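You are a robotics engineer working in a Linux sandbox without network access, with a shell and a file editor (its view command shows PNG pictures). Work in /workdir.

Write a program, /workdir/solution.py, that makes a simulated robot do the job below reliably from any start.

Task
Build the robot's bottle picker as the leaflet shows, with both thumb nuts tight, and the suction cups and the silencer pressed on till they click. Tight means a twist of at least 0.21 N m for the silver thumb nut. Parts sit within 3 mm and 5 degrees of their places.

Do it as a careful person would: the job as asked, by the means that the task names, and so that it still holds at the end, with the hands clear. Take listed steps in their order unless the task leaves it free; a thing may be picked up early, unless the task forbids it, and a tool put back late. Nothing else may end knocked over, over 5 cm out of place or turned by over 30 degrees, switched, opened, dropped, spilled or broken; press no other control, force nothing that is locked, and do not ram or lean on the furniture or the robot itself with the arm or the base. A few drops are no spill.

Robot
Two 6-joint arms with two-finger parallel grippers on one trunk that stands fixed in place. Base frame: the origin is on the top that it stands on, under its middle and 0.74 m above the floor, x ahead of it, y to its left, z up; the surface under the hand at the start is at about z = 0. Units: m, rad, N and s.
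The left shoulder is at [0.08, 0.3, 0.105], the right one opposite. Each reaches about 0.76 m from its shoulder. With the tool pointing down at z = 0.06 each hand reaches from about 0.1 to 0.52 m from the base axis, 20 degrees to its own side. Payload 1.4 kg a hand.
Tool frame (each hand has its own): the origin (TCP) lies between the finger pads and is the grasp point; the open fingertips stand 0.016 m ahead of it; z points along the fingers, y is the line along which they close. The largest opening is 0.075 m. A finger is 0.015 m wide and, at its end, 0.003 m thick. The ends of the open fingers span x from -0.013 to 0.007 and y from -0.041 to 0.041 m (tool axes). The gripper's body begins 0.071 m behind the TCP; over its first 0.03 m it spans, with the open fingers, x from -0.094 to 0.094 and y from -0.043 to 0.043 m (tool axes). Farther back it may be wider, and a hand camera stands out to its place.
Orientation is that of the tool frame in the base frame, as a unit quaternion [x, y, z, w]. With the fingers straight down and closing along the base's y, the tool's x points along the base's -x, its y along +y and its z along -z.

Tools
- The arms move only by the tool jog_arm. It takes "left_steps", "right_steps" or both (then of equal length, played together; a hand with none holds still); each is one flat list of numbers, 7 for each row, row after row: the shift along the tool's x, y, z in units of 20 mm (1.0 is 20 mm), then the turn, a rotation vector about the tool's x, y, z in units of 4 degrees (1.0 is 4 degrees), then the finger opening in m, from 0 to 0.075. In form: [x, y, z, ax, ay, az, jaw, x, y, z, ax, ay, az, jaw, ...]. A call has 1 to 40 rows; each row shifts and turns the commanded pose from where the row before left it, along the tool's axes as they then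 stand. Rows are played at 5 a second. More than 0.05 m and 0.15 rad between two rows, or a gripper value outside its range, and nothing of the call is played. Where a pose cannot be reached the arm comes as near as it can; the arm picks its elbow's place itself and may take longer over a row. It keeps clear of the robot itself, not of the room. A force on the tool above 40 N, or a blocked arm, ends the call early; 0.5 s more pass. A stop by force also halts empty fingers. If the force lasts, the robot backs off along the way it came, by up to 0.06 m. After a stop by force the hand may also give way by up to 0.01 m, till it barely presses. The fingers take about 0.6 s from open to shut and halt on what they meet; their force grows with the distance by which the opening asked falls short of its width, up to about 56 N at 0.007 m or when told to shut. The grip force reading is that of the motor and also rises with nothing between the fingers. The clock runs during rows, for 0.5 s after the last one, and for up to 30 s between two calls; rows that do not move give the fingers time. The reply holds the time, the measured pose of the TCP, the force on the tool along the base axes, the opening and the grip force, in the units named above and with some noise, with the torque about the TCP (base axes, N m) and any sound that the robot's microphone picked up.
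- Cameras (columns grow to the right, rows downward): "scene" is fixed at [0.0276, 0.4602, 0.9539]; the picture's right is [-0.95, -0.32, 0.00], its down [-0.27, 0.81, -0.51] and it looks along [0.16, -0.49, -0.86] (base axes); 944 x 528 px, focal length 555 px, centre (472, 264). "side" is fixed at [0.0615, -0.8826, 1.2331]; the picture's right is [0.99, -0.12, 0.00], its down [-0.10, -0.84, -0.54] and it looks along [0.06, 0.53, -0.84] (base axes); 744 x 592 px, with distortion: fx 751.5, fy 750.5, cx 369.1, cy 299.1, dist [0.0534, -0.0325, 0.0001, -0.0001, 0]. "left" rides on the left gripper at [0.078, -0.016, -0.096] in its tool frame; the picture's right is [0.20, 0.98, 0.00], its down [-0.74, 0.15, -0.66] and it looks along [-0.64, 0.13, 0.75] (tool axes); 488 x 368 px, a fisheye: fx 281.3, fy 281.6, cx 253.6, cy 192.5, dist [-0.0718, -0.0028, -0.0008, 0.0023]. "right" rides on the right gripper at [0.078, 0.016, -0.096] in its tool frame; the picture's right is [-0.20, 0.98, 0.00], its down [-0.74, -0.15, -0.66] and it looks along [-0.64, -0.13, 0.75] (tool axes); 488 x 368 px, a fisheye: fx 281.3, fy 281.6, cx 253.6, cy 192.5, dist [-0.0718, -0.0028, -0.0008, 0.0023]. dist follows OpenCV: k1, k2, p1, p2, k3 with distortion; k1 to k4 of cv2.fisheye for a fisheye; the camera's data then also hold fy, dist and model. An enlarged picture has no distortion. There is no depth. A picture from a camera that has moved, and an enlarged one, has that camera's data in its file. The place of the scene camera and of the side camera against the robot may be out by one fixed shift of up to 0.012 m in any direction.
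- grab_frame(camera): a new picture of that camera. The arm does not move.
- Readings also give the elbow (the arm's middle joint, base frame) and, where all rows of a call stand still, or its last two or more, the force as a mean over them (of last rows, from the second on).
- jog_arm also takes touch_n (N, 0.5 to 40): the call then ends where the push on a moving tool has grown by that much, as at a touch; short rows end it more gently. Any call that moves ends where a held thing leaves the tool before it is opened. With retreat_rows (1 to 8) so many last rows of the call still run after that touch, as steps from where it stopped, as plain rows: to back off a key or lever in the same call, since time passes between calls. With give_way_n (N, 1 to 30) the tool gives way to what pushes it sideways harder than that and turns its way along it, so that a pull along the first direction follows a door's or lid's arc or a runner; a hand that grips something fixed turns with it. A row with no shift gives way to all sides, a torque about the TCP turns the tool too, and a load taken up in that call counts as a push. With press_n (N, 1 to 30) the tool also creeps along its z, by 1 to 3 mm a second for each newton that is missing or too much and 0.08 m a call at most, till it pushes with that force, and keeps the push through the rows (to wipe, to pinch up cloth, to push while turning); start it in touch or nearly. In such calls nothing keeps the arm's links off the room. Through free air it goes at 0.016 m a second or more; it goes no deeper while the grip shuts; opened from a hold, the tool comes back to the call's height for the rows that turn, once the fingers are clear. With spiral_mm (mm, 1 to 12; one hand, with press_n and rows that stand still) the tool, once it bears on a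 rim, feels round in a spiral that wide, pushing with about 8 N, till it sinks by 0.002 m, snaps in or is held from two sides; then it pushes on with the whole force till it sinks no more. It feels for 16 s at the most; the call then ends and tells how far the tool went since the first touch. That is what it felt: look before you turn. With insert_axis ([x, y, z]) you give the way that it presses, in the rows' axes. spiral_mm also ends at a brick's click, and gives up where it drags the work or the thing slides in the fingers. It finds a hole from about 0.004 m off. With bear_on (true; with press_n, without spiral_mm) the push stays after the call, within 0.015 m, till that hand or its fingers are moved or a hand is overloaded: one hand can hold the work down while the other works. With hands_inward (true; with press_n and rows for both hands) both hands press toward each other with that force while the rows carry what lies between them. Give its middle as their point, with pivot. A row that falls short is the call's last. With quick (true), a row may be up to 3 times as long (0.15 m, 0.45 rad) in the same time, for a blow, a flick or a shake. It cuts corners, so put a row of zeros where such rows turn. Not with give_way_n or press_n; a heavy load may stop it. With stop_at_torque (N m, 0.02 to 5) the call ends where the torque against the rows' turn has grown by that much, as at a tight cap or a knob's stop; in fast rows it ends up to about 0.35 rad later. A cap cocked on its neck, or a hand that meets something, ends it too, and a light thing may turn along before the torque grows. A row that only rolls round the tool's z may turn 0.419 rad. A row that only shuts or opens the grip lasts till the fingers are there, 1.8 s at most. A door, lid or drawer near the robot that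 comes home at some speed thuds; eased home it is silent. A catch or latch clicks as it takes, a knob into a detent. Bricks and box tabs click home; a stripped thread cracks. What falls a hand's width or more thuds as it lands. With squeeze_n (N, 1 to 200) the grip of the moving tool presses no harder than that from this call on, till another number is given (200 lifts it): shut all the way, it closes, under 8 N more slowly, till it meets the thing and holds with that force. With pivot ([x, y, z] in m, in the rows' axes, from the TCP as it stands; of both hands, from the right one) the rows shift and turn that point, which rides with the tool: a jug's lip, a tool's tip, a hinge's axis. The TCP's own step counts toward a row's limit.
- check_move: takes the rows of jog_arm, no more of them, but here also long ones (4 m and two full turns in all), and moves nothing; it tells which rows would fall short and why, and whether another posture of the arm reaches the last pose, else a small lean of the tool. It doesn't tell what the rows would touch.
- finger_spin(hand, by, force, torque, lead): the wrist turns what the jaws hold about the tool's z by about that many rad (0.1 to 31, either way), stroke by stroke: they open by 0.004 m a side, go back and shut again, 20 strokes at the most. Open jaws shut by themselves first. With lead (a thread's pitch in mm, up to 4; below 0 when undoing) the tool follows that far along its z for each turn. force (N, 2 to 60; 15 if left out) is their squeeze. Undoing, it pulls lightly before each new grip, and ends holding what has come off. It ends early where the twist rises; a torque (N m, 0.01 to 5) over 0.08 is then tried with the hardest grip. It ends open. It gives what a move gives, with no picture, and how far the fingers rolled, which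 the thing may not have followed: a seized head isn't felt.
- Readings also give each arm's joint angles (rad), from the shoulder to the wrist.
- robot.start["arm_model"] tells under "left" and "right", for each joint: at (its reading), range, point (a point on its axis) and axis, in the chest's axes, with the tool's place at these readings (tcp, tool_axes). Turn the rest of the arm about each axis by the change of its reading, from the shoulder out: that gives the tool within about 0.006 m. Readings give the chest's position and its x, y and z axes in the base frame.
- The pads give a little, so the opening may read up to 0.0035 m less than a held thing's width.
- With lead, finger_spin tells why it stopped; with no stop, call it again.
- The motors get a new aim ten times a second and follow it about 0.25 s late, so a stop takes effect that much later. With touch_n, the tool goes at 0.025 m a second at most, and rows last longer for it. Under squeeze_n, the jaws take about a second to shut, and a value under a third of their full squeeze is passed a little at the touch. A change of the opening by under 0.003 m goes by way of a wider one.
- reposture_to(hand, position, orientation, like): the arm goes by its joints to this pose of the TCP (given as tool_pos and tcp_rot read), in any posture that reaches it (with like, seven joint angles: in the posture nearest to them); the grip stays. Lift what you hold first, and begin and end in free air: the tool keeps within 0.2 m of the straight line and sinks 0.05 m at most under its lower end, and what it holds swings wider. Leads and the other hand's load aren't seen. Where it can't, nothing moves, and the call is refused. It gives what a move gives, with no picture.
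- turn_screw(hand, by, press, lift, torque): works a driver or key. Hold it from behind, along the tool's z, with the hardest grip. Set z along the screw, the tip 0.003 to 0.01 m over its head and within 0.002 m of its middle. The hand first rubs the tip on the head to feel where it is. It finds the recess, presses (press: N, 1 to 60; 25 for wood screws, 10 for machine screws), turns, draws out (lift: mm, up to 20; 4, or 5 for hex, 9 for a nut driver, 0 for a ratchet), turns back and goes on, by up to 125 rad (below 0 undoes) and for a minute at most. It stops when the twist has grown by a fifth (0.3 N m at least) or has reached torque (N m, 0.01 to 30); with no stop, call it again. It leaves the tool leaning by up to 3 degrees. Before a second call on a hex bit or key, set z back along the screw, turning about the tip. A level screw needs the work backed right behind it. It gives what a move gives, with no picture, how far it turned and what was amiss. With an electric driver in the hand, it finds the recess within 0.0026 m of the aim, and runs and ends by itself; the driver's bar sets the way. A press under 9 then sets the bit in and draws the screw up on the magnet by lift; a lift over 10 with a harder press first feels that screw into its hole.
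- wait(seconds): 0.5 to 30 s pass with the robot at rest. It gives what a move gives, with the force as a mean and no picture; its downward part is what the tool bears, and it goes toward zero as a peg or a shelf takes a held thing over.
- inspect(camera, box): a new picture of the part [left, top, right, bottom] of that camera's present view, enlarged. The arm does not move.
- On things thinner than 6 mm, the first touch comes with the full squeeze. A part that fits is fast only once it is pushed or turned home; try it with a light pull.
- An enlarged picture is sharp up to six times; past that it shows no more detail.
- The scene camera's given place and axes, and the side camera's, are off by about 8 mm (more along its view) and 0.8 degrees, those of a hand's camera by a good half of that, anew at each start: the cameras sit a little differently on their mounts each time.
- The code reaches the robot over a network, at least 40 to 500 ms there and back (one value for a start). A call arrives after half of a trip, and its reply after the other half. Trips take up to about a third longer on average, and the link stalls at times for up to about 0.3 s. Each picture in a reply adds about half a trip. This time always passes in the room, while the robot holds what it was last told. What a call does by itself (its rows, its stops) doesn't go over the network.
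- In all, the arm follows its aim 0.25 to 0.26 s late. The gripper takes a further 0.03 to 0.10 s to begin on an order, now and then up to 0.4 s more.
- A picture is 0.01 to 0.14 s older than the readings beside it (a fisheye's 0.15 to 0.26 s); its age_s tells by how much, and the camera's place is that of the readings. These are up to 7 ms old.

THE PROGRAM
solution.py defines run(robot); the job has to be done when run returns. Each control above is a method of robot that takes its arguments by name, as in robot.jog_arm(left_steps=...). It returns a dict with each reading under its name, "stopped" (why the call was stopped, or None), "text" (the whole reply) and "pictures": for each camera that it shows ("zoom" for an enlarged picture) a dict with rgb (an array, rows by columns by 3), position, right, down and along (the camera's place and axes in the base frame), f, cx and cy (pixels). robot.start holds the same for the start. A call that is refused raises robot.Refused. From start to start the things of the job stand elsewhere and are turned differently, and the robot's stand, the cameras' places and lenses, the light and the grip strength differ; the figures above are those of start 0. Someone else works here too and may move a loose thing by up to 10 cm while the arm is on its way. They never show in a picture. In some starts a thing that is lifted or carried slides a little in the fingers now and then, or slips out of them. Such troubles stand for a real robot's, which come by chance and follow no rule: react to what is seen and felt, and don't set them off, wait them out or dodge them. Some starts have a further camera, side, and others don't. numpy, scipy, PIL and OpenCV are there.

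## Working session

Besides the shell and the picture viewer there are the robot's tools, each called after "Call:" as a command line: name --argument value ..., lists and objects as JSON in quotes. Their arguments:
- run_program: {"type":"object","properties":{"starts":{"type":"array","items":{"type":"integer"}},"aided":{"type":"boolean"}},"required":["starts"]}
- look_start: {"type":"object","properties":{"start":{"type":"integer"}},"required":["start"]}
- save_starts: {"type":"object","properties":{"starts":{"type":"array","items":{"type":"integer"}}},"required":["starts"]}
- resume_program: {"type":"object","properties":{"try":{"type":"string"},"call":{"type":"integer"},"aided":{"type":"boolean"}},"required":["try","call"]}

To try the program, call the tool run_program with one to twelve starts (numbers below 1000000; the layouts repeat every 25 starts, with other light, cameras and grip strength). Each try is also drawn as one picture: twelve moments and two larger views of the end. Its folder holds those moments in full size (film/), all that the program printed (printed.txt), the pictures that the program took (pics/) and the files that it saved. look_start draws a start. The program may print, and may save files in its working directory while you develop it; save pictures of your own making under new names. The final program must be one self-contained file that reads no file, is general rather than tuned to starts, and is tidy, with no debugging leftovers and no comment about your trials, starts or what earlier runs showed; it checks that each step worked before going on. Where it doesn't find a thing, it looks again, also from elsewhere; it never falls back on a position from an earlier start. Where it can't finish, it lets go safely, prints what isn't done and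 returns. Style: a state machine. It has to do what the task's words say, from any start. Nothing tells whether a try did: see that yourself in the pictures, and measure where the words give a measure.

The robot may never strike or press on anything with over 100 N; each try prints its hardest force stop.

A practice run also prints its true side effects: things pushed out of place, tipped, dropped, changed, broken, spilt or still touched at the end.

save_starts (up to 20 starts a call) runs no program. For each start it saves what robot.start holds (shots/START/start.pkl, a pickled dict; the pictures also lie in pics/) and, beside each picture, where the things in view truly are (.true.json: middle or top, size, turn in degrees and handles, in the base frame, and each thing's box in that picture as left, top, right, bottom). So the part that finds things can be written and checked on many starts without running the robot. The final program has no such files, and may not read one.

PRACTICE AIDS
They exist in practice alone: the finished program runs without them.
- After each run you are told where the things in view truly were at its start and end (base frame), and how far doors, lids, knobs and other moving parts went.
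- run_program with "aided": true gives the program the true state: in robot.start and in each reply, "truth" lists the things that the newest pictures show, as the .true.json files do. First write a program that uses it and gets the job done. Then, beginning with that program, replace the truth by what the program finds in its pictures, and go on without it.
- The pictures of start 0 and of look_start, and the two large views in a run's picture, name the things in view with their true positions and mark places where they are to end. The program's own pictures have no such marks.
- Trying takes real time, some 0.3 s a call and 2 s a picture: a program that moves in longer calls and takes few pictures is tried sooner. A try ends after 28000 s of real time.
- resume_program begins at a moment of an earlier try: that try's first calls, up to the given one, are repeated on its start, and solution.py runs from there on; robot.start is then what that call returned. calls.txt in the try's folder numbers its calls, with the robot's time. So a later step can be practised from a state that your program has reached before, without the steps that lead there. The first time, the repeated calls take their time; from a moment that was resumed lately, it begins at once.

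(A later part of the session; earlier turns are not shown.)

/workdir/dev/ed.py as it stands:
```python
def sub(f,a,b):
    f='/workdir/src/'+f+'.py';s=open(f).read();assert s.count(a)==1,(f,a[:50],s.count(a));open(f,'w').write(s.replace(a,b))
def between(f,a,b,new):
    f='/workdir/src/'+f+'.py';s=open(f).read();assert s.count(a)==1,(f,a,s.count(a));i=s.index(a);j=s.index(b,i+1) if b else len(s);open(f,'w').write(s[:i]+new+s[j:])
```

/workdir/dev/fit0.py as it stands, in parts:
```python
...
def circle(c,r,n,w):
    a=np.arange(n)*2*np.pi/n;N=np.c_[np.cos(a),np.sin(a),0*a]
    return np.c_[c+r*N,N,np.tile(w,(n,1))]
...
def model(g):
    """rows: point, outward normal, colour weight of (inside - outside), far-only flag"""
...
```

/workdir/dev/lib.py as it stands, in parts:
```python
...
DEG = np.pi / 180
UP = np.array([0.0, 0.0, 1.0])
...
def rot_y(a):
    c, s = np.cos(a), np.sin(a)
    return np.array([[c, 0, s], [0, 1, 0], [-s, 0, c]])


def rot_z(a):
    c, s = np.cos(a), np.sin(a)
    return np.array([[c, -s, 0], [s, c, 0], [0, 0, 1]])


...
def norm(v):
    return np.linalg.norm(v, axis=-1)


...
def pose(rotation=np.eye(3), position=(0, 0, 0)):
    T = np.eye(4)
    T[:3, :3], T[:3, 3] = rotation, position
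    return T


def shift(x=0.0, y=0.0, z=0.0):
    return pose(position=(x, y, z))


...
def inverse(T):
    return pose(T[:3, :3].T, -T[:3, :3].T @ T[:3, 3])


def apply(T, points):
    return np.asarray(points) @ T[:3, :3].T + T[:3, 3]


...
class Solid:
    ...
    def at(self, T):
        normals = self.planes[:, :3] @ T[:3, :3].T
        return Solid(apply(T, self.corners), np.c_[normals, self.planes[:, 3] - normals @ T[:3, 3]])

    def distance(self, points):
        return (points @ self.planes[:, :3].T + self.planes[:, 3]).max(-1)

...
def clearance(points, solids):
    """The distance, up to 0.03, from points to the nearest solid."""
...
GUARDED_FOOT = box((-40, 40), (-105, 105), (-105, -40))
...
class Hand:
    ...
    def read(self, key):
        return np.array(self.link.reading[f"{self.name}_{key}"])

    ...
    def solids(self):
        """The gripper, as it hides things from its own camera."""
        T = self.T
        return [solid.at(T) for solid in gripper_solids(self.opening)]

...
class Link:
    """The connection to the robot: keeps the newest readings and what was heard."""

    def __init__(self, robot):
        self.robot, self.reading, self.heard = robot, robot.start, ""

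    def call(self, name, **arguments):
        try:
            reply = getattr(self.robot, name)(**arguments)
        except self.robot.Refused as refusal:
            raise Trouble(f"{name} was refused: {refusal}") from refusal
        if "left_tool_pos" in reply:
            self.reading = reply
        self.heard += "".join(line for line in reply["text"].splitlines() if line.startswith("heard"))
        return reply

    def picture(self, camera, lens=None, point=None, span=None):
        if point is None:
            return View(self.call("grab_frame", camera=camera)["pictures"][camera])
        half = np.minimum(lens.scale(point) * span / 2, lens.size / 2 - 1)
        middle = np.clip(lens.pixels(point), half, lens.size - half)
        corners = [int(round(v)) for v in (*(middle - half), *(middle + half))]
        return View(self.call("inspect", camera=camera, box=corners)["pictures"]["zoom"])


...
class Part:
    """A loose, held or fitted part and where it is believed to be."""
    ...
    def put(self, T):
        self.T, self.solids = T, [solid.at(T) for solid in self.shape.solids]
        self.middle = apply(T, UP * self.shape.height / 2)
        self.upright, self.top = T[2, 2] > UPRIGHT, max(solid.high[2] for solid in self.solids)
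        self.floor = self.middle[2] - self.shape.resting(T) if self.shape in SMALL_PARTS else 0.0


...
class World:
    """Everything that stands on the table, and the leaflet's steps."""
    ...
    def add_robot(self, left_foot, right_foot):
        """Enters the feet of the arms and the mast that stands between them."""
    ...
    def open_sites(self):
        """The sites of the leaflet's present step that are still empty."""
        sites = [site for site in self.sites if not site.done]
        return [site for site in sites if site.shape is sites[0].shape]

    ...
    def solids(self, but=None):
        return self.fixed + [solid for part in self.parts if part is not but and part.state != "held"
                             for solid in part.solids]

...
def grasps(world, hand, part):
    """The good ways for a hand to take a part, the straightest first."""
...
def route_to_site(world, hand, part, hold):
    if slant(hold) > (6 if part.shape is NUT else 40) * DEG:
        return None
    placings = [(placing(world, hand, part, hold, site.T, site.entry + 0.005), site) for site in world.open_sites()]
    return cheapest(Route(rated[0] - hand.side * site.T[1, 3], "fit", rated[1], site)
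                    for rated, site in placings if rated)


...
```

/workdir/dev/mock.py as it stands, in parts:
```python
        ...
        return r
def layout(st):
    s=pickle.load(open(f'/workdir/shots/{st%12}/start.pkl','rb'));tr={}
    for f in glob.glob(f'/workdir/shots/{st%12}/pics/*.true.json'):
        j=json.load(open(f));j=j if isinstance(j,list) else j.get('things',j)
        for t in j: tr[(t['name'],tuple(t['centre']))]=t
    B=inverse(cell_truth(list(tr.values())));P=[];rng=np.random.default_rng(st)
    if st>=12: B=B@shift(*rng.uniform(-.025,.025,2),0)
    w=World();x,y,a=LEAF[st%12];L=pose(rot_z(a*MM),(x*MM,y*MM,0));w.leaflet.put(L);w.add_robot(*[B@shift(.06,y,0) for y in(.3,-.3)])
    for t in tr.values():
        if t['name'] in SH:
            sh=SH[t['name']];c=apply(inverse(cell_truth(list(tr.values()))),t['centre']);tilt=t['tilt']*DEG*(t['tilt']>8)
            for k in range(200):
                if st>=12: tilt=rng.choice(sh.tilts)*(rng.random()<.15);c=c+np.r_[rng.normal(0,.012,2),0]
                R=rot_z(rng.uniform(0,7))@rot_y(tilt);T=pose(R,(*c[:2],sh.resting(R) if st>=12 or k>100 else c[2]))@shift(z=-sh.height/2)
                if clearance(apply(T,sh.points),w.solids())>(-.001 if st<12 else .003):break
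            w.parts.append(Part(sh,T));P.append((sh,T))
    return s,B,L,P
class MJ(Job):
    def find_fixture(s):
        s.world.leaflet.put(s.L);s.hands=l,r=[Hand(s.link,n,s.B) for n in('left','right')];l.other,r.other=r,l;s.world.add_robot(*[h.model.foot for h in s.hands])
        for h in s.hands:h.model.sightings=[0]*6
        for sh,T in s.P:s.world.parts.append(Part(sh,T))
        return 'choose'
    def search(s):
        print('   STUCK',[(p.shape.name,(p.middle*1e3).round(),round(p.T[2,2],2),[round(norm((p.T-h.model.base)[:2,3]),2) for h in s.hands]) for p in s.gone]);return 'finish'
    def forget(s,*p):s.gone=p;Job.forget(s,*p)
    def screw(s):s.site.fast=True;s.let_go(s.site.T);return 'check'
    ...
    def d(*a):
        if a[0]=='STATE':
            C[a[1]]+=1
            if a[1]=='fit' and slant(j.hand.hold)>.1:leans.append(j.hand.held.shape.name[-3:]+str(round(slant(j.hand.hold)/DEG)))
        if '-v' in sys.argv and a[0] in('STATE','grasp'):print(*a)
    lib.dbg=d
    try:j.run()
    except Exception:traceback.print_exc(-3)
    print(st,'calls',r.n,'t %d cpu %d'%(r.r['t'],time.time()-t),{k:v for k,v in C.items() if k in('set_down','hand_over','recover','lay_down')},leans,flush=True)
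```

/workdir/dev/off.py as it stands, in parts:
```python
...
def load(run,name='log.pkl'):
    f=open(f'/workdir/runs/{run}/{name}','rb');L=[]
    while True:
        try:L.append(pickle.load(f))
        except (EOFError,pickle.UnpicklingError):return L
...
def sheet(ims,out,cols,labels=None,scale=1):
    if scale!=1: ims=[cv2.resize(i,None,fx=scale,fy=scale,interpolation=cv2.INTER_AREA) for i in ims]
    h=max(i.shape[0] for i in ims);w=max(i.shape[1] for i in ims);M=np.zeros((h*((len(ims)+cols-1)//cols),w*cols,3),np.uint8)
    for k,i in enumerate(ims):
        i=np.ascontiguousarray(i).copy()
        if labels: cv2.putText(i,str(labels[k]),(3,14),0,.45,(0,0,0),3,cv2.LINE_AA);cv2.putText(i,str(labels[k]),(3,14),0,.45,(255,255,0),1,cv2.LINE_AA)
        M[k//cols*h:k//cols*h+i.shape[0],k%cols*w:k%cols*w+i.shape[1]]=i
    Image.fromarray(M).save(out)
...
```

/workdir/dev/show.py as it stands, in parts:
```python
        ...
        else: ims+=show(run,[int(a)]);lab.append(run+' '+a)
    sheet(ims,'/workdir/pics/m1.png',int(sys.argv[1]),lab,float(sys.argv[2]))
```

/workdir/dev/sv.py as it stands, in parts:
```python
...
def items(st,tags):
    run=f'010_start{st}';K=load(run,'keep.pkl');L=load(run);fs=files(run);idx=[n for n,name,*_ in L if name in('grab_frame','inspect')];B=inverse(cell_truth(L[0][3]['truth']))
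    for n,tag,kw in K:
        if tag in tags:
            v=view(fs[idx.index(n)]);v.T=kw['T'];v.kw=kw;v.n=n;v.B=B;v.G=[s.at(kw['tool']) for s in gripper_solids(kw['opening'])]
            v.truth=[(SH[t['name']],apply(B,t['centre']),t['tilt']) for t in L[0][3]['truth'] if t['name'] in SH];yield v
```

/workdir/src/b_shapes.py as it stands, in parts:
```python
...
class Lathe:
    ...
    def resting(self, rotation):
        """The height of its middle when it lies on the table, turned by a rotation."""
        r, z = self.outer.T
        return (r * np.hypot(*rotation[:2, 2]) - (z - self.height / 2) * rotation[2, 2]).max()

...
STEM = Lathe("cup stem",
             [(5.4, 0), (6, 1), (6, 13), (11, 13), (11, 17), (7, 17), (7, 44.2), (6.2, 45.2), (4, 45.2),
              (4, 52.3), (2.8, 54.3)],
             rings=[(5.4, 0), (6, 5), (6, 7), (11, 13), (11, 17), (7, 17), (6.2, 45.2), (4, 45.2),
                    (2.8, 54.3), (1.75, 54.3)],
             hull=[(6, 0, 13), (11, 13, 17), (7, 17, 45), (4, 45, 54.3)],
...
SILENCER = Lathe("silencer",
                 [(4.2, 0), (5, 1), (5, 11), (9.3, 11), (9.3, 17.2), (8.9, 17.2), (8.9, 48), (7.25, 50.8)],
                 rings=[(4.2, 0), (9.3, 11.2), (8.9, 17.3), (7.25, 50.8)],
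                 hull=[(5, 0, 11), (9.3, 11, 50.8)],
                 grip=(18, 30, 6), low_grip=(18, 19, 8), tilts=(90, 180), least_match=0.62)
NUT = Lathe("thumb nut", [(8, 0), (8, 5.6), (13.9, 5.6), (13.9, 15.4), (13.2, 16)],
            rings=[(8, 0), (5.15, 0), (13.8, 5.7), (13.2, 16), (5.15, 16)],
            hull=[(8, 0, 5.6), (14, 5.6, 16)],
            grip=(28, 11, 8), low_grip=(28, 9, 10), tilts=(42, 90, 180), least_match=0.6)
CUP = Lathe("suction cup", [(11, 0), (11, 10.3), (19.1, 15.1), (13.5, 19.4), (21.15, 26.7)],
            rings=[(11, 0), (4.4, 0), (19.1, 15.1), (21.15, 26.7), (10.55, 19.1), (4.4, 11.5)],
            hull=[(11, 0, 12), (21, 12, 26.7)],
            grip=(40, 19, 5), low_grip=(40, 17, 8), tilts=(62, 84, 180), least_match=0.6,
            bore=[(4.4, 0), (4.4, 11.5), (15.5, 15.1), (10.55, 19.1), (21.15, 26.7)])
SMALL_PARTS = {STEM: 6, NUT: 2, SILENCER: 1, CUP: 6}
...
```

```bash
cd /workdir && python3 - <<'E'
exec(open('/workdir/dev/ed.py').read())
sub('f_plan','"fit", rated','"align", rated')
sub('d_hand','self.robot, self.reading, self.heard = robot, robot.start, ""','self.robot, self.reading, self.clicked = robot, robot.start, False')
sub('d_hand','''        self.heard += "".join(line for line in reply["text"].splitlines() if line.startswith("heard"))
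''','''        self.clicked |= any(line.startswith("heard") and ("snap" in line or "click" in line)
                            for line in reply["text"].splitlines())
''')
sub('d_hand','keeps the newest readings and what was heard.','keeps the newest readings, and notes a click that is heard.')
E
sed -i "s/a\[1\]=='fit'/a[1]=='align'/; s/traceback.print_exc(-3)/print(traceback.format_exc(-2)[-400:])/" dev/mock.py
cat > dev/mock2.sh <<'E'
#!/bin/bash
cd /workdir/dev; printf '%s\n' "$@" | OMP_NUM_THREADS=1 xargs -P2 -I{} sh -c 'python3 mock.py {} 2>&1 | uniq -c | tail -5 | cut -c5-230'
E
chmod +x dev/mock2.sh; python3 dev/build.py dev && dev/mock2.sh $(seq 0 11)
```

```text
  1 The bottle picker is built.
  1 0 calls 154 t 415 cpu 18 {} ['tem15', 'cer15']
  1 The bottle picker is built.
  1 1 calls 152 t 422 cpu 18 {} ['tem15']
  1 The bottle picker is built.
  1 3 calls 169 t 453 cpu 16 {'set_down': 1, 'hand_over': 1} ['tem15', 'cer35', 'cup15', 'cup15']
  1 The bottle picker is built.
  1 2 calls 158 t 420 cpu 18 {'hand_over': 1} ['cup15']
  1 The bottle picker is built.
  1 4 calls 149 t 388 cpu 16 {} ['tem15', 'cer15']
  1 The bottle picker is built.
  1 5 calls 152 t 418 cpu 16 {} ['tem15', 'tem35', 'cup15', 'cup15', 'cup15']
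  1 The bottle picker is built.
  1 7 calls 151 t 392 cpu 15 {} ['tem25', 'cup15', 'cup25']
  1 The bottle picker is built.
  1 6 calls 163 t 434 cpu 18 {'set_down': 1} ['tem15', 'cup15']
  1 choose: no hand can take the cup stem as it lies
  1    STUCK [('cup stem', array([-121.,  387.,    9.]), np.float64(-0.14), [np.float64(0.13), np.float64(0.65)])]
  1 Not done: cup stem at y = -75 mm; keeper plate at y = 0 mm; thumb nut at y = -175 mm; thumb nut at y = 175 mm; silencer at y = 0 mm; suction cup at y = -125 mm; suction cup at y = -75 mm; suction cup at y = -25 mm; suction
  1 9 calls 48 t 130 cpu 7 {'recover': 1} []
  1 The bottle picker is built.
  1 8 calls 150 t 392 cpu 17 {} ['tem25', 'cup25', 'cup35']
  1 The bottle picker is built.
  1 10 calls 162 t 440 cpu 15 {'hand_over': 1} ['tem15', 'cer35', 'cup35']
  1 The bottle picker is built.
  1 11 calls 151 t 407 cpu 16 {} ['tem15', 'cer15', 'cup15']
```

```bash
cd /workdir/dev && cat > /tmp/lay.py <<'E'
import sys;sys.path.insert(0,'/workdir/dev')
from mock import *
import matplotlib
E
python3 - <<'E'
from mock import *
ims=[];R=[]
for st in range(12):
    s,B,L,P=layout(st);w=World();w.leaflet.put(L);w.add_robot(*[B@shift(.06,y,0) for y in(.3,-.3)])
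    im=np.full((330,560,3),235,np.uint8);px=lambda p:np.int32((np.array([280,160])-np.asarray(p)[...,[1,0]]*400))
    for so in w.solids():cv2.fillConvexPoly(im,cv2.convexHull(px(so.corners)),(150,150,150))
    for k,(sh,T) in enumerate(P):
        c=apply(T,UP*sh.height/2);cv2.circle(im,px(c).tolist(),int(sh.radius*400),{STEM:(0,0,255),CUP:(220,50,0),NUT:(0,140,0),SILENCER:(200,0,200)}[sh],-1 if T[2,2]>.9 else 1)
        R.append((sh.name,min(norm((c-apply(B,(.06,y,0)))[:2]) for y in(.3,-.3)),norm((c-B[:3,3])[:2]),min(so.distance(c*(1,1,0)+z*UP) for so in w.solids() for z in(.008,.02))-sh.radius,min(norm((c-apply(T2,UP*s2.height/2))[:2])-sh.radius-s2.radius for j,(s2,T2) in enumerate(P) if j!=k)))
    ims.append(im)
sheet(ims,'/workdir/pics/m1.png',3,list(range(12)))
for n in set(r[0] for r in R):print(n,(np.percentile([r[1:] for r in R if r[0]==n],[0,5,50,100],axis=0).T*1e3).round().tolist())
E
```

```text
cup stem [[124.0, 149.0, 315.0, 519.0], [101.0, 129.0, 419.0, 733.0], [-7.0, 5.0, 33.0, 136.0], [22.0, 24.0, 69.0, 221.0]]
silencer [[134.0, 140.0, 337.0, 434.0], [181.0, 183.0, 350.0, 576.0], [11.0, 14.0, 32.0, 78.0], [22.0, 24.0, 56.0, 182.0]]
thumb nut [[100.0, 118.0, 356.0, 495.0], [100.0, 199.0, 479.0, 672.0], [8.0, 10.0, 36.0, 221.0], [22.0, 26.0, 65.0, 221.0]]
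suction cup [[119.0, 142.0, 326.0, 572.0], [160.0, 202.0, 531.0, 816.0], [-1.0, 5.0, 65.0, 261.0], [26.0, 30.0, 66.0, 214.0]]
```

View /workdir/pics/m1.png

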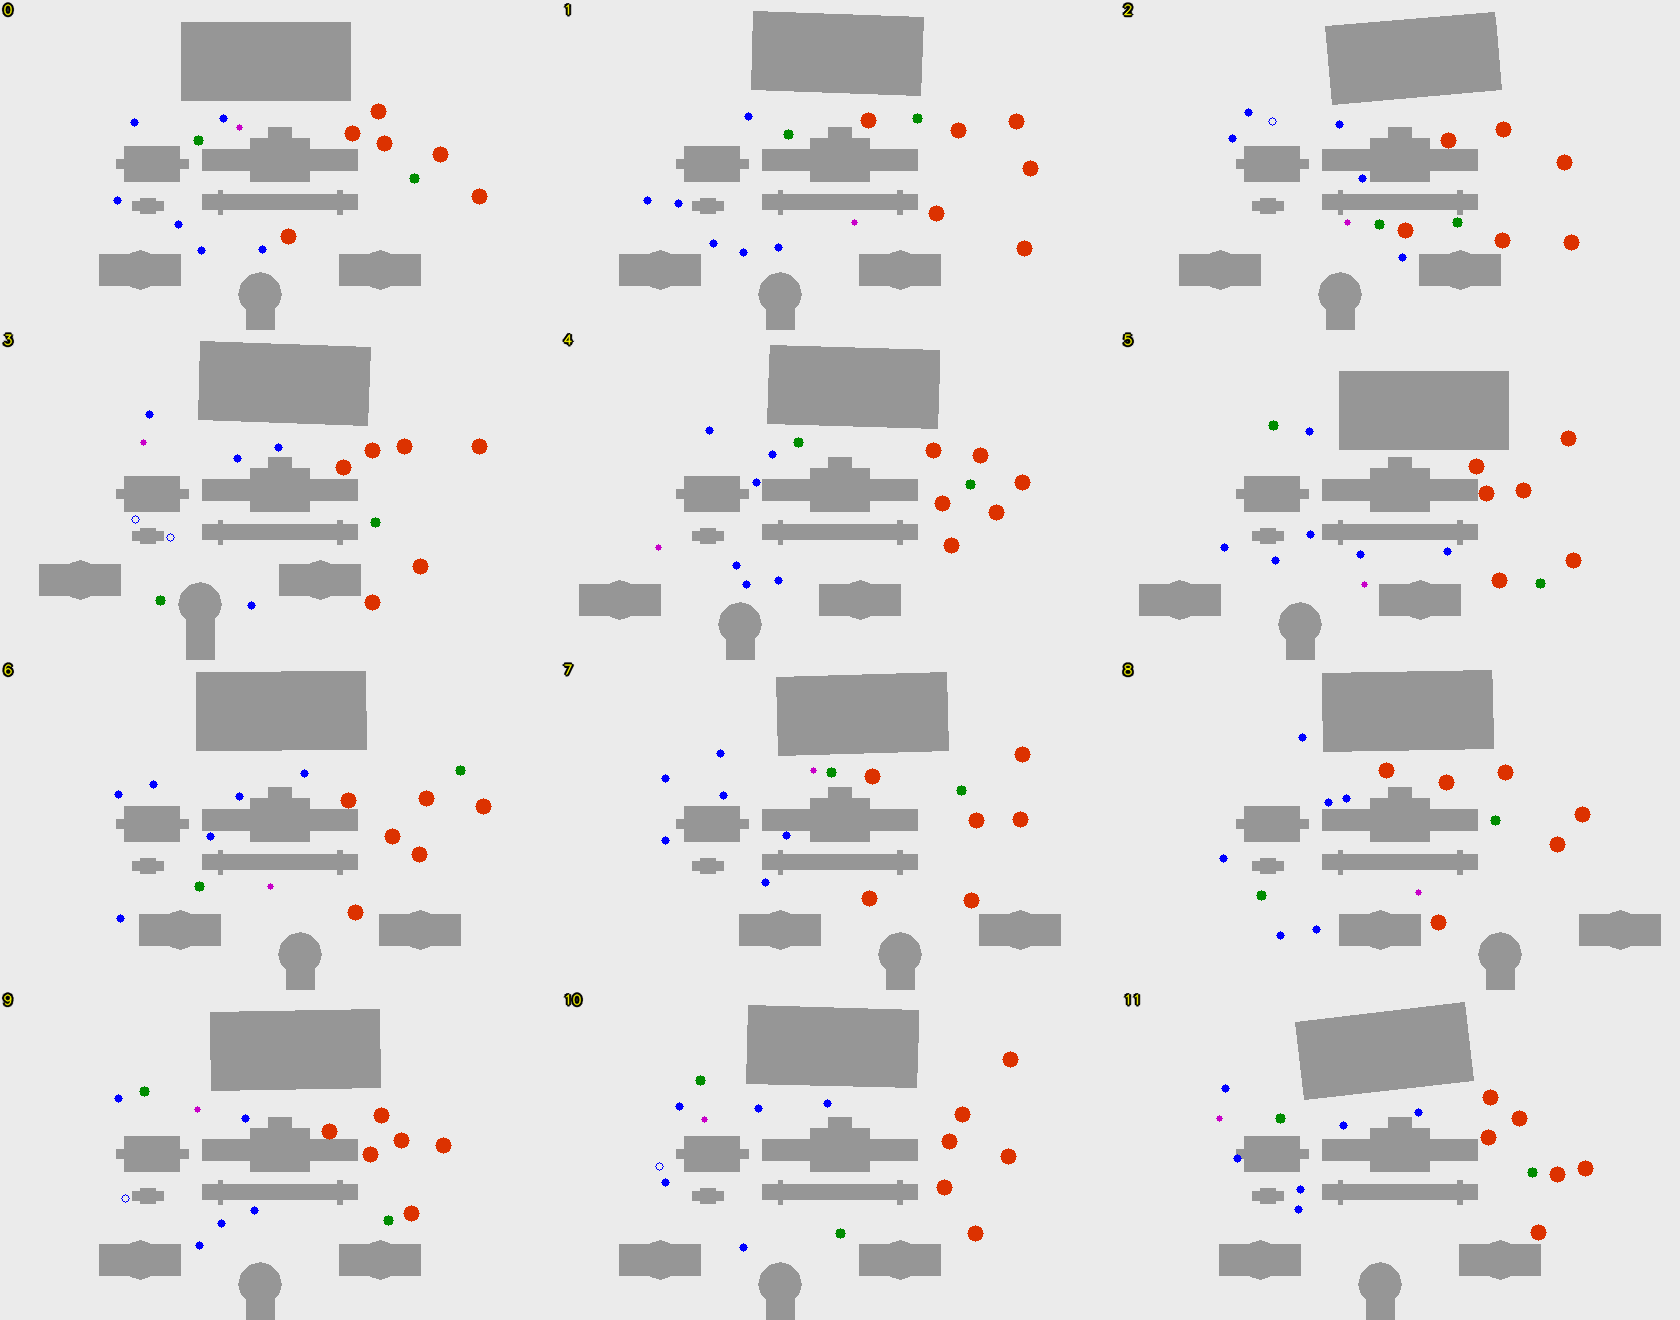

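```bash
cd /workdir/dev && python3 - <<'E'
s=open('mock.py').read()
i=s.index('def layout');j=s.index('class MJ')
s=s[:j]+'''def random_layout(st):
    s=pickle.load(open('/workdir/shots/0/start.pkl','rb'));rng=np.random.default_rng(st)
    B=inverse(shift(rng.choice([.335]*6+[.285]),rng.choice([-.25,-.25,-.2,-.15,-.15,-.15,-.05,-.05,-.05,.05,.15,.25]),0))
    w=World();L=pose(rot_z(rng.uniform(-.1,.1)),(rng.choice([rng.uniform(.1,.18),.17,.16]),rng.uniform(-.06,.06),0));w.leaflet.put(L);w.add_robot(*[B@shift(.06,y,0) for y in(.3,-.3)]);P=[]
    feet=[GUARDED_FOOT.at(B@shift(.06,y,.105)) for y in(.3,-.3)]
    for sh,n in SMALL_PARTS.items():
        for k in range(n):
            tilt=(sh.tilts[0]*(sh is STEM and rng.random()<.12)) if st<2000 else rng.choice(sh.tilts)*(rng.random()<.3)
            while True:
                c=np.array([rng.uniform(-.3,.24),rng.uniform(*{STEM:(-.15,.48),CUP:(-.5,0)}.get(sh,(-.45,.45))),0])
                r=min(norm(c-apply(B,(.06,y,0))) for y in(.3,-.3));R=rot_z(rng.uniform(0,7))@rot_y(tilt);T=pose(R,(*c[:2],sh.resting(R)))@shift(z=-sh.height/2);pts=apply(T,sh.points)
                if .112<r<.55 and norm(c-B[:3,3])>.1 and c[0]-B[0,3]>0 and clearance(pts,w.solids())>.004 and clearance(pts,w.leaflet.solids+feet)>.02 and min(so.distance(pts*(1,1,0)+.02*UP).min() for so in w.solids())>.002 and all(norm((c-apply(T2,UP*s2.height/2))[:2])-sh.radius-s2.radius>.022 for s2,T2 in P):break
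            w.parts.append(Part(sh,T));P.append((sh,T))
    return s,B,L,P
'''+s[j:]
s=s.replace("s,B,L,P=layout(st);","s,B,L,P=(layout if st<100 else random_layout)(st);")
i=s.index("        print('   STUCK'");j=s.index('\n',i)
s=s[:i]+'''        for p in s.gone:
            print('   STUCK',p.shape.name,(p.middle*1e3).round(),'tilt',round(np.arccos(np.clip(p.T[2,2],-1,1))/DEG),'yaw',round(np.arctan2(p.T[1,2],p.T[0,2])/DEG),'r',[round(float(norm((p.T-h.model.base)[:2,3])),2) for h in s.hands],'grasps',[len(list(grasps(s.world,h,p))) for h in s.hands],'gap',round(clearance(apply(p.T,p.shape.points),s.world.solids())*1e3))
            site=s.world.open_sites()[0];site.done=True;p.put(site.T);p.state='fitted';s.world.parts.append(p)
        return 'choose' '''+s[j:]
s=s.replace("    lib.dbg=d\n","    lib.dbg=d;lib.print=lambda t:('built' in t or 'as it lies' in t) or print(t[:150])\n")
open('mock.py','w').write(s)
E
sed -i 's/tail -5/tail -8/' mock2.sh; time ./mock2.sh $(seq 100 139)
```

```text
  1 101 calls 158 t 419 cpu 16 {'set_down': 1} ['tem25', 'cup15', 'cup35']
  1 100 calls 161 t 433 cpu 18 {'hand_over': 1} ['cup15', 'cup25', 'cup15', 'cup15', 'cup15']
  1 102 calls 149 t 401 cpu 18 {} ['tem15', 'tem25']
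  1 103 calls 177 t 471 cpu 20 {'hand_over': 1, 'set_down': 2} ['cer15', 'cup15']
  1 104 calls 151 t 399 cpu 17 {} ['cup15', 'cup25', 'cup35']
  1 105 calls 154 t 416 cpu 18 {} ['cup25', 'cup15']
  1 106 calls 159 t 417 cpu 18 {'set_down': 1} ['cer25', 'cup15', 'cup35', 'cup15']
  1 107 calls 181 t 493 cpu 16 {'hand_over': 3} ['cup15']
  1 109 calls 153 t 417 cpu 16 {} ['tem25']
  1 108 calls 173 t 457 cpu 19 {'hand_over': 1, 'set_down': 1} ['cup15', 'cup25']
  1 110 calls 160 t 416 cpu 16 {'set_down': 1} ['tem25', 'cup25', 'cup35', 'cup15']
  1 111 calls 170 t 443 cpu 16 {'hand_over': 2} ['cup25']
  1 112 calls 171 t 458 cpu 17 {'hand_over': 1, 'set_down': 1} ['tem15', 'cup15']
  1 113 calls 150 t 402 cpu 17 {} ['tem15', 'tem35']
  1 115 calls 170 t 462 cpu 15 {'hand_over': 2} ['cup15', 'cup35']
  1 114 calls 169 t 459 cpu 19 {'hand_over': 1, 'set_down': 1} ['cup15']
  1 116 calls 151 t 426 cpu 16 {} ['tem15', 'tem15', 'tem35', 'cup15', 'cup25']
  1 117 calls 163 t 437 cpu 16 {'hand_over': 1} ['tem15', 'cup15', 'cup35']
  1    STUCK cup stem [ 63. 435.   9.] tilt 98 yaw 176 r [0.53, 1.05] grasps [2, 0] gap 30
  1 118 calls 141 t 361 cpu 15 {'recover': 1} ['tem15', 'cup25', 'cup35']
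  1 119 calls 169 t 442 cpu 17 {'hand_over': 1, 'set_down': 1} ['tem15', 'tem15', 'cup25', 'cup35', 'cup15', 'cup35']
  1 120 calls 180 t 478 cpu 17 {'hand_over': 1, 'set_down': 2} ['tem15', 'cer35', 'cup15', 'cup25', 'cup35']
  1 121 calls 164 t 442 cpu 15 {'hand_over': 1} ['tem15', 'cer15']
  1 122 calls 162 t 445 cpu 18 {'set_down': 1} ['cup35']
  1    STUCK cup stem [-79. 215.   9.] tilt 98 yaw 28 r [0.23, 0.48] grasps [0, 0] gap 4
  1 123 calls 155 t 417 cpu 15 {'hand_over': 1, 'recover': 1} ['cer15', 'cup15', 'cup25']
  1    STUCK cup stem [-154. -149.    9.] tilt 98 yaw -95 r [0.3, 0.35] grasps [0, 0] gap 8
  1 125 calls 151 t 397 cpu 16 {'recover': 1, 'set_down': 1} ['tem15', 'cup15', 'cup25']
  1 124 calls 159 t 411 cpu 18 {'set_down': 1} ['cup15']
  1 126 calls 160 t 426 cpu 15 {'hand_over': 1} ['tem15', 'tem35', 'cup15']
  1 127 calls 171 t 457 cpu 17 {'hand_over': 1, 'set_down': 1} ['tem15', 'tem25', 'cup15', 'cup15']
  1 129 calls 160 t 441 cpu 15 {'hand_over': 1} ['tem15', 'cup15']
  1 128 calls 161 t 435 cpu 17 {'set_down': 1} ['tem15', 'cup25']
  1 131 calls 153 t 419 cpu 18 {} ['cer15', 'cup25']
  1 130 calls 168 t 459 cpu 19 {'hand_over': 1, 'set_down': 1} ['ate15', 'cup15']
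  1 133 calls 149 t 383 cpu 16 {} ['tem25', 'cup25', 'cup35']
  1 132 calls 168 t 459 cpu 18 {'set_down': 2} ['tem15', 'tem35', 'tem15', 'tem25', 'cup15']
  1 135 calls 150 t 400 cpu 16 {} ['tem15', 'tem35', 'cup35']
  1 134 calls 157 t 397 cpu 20 {'set_down': 1} ['cup25']
  1 137 calls 165 t 452 cpu 16 {'hand_over': 1} ['tem15', 'tem15', 'cup15', 'cup15', 'cup35']
  1 136 calls 151 t 412 cpu 20 {} ['tem15', 'tem25']
  1 139 calls 182 t 483 cpu 16 {'hand_over': 2, 'set_down': 1} []
  1 138 calls 150 t 402 cpu 19 {} ['cer15', 'cup15']
real	6m0.058s
user	11m51.288s
sys	0m2.332s
```

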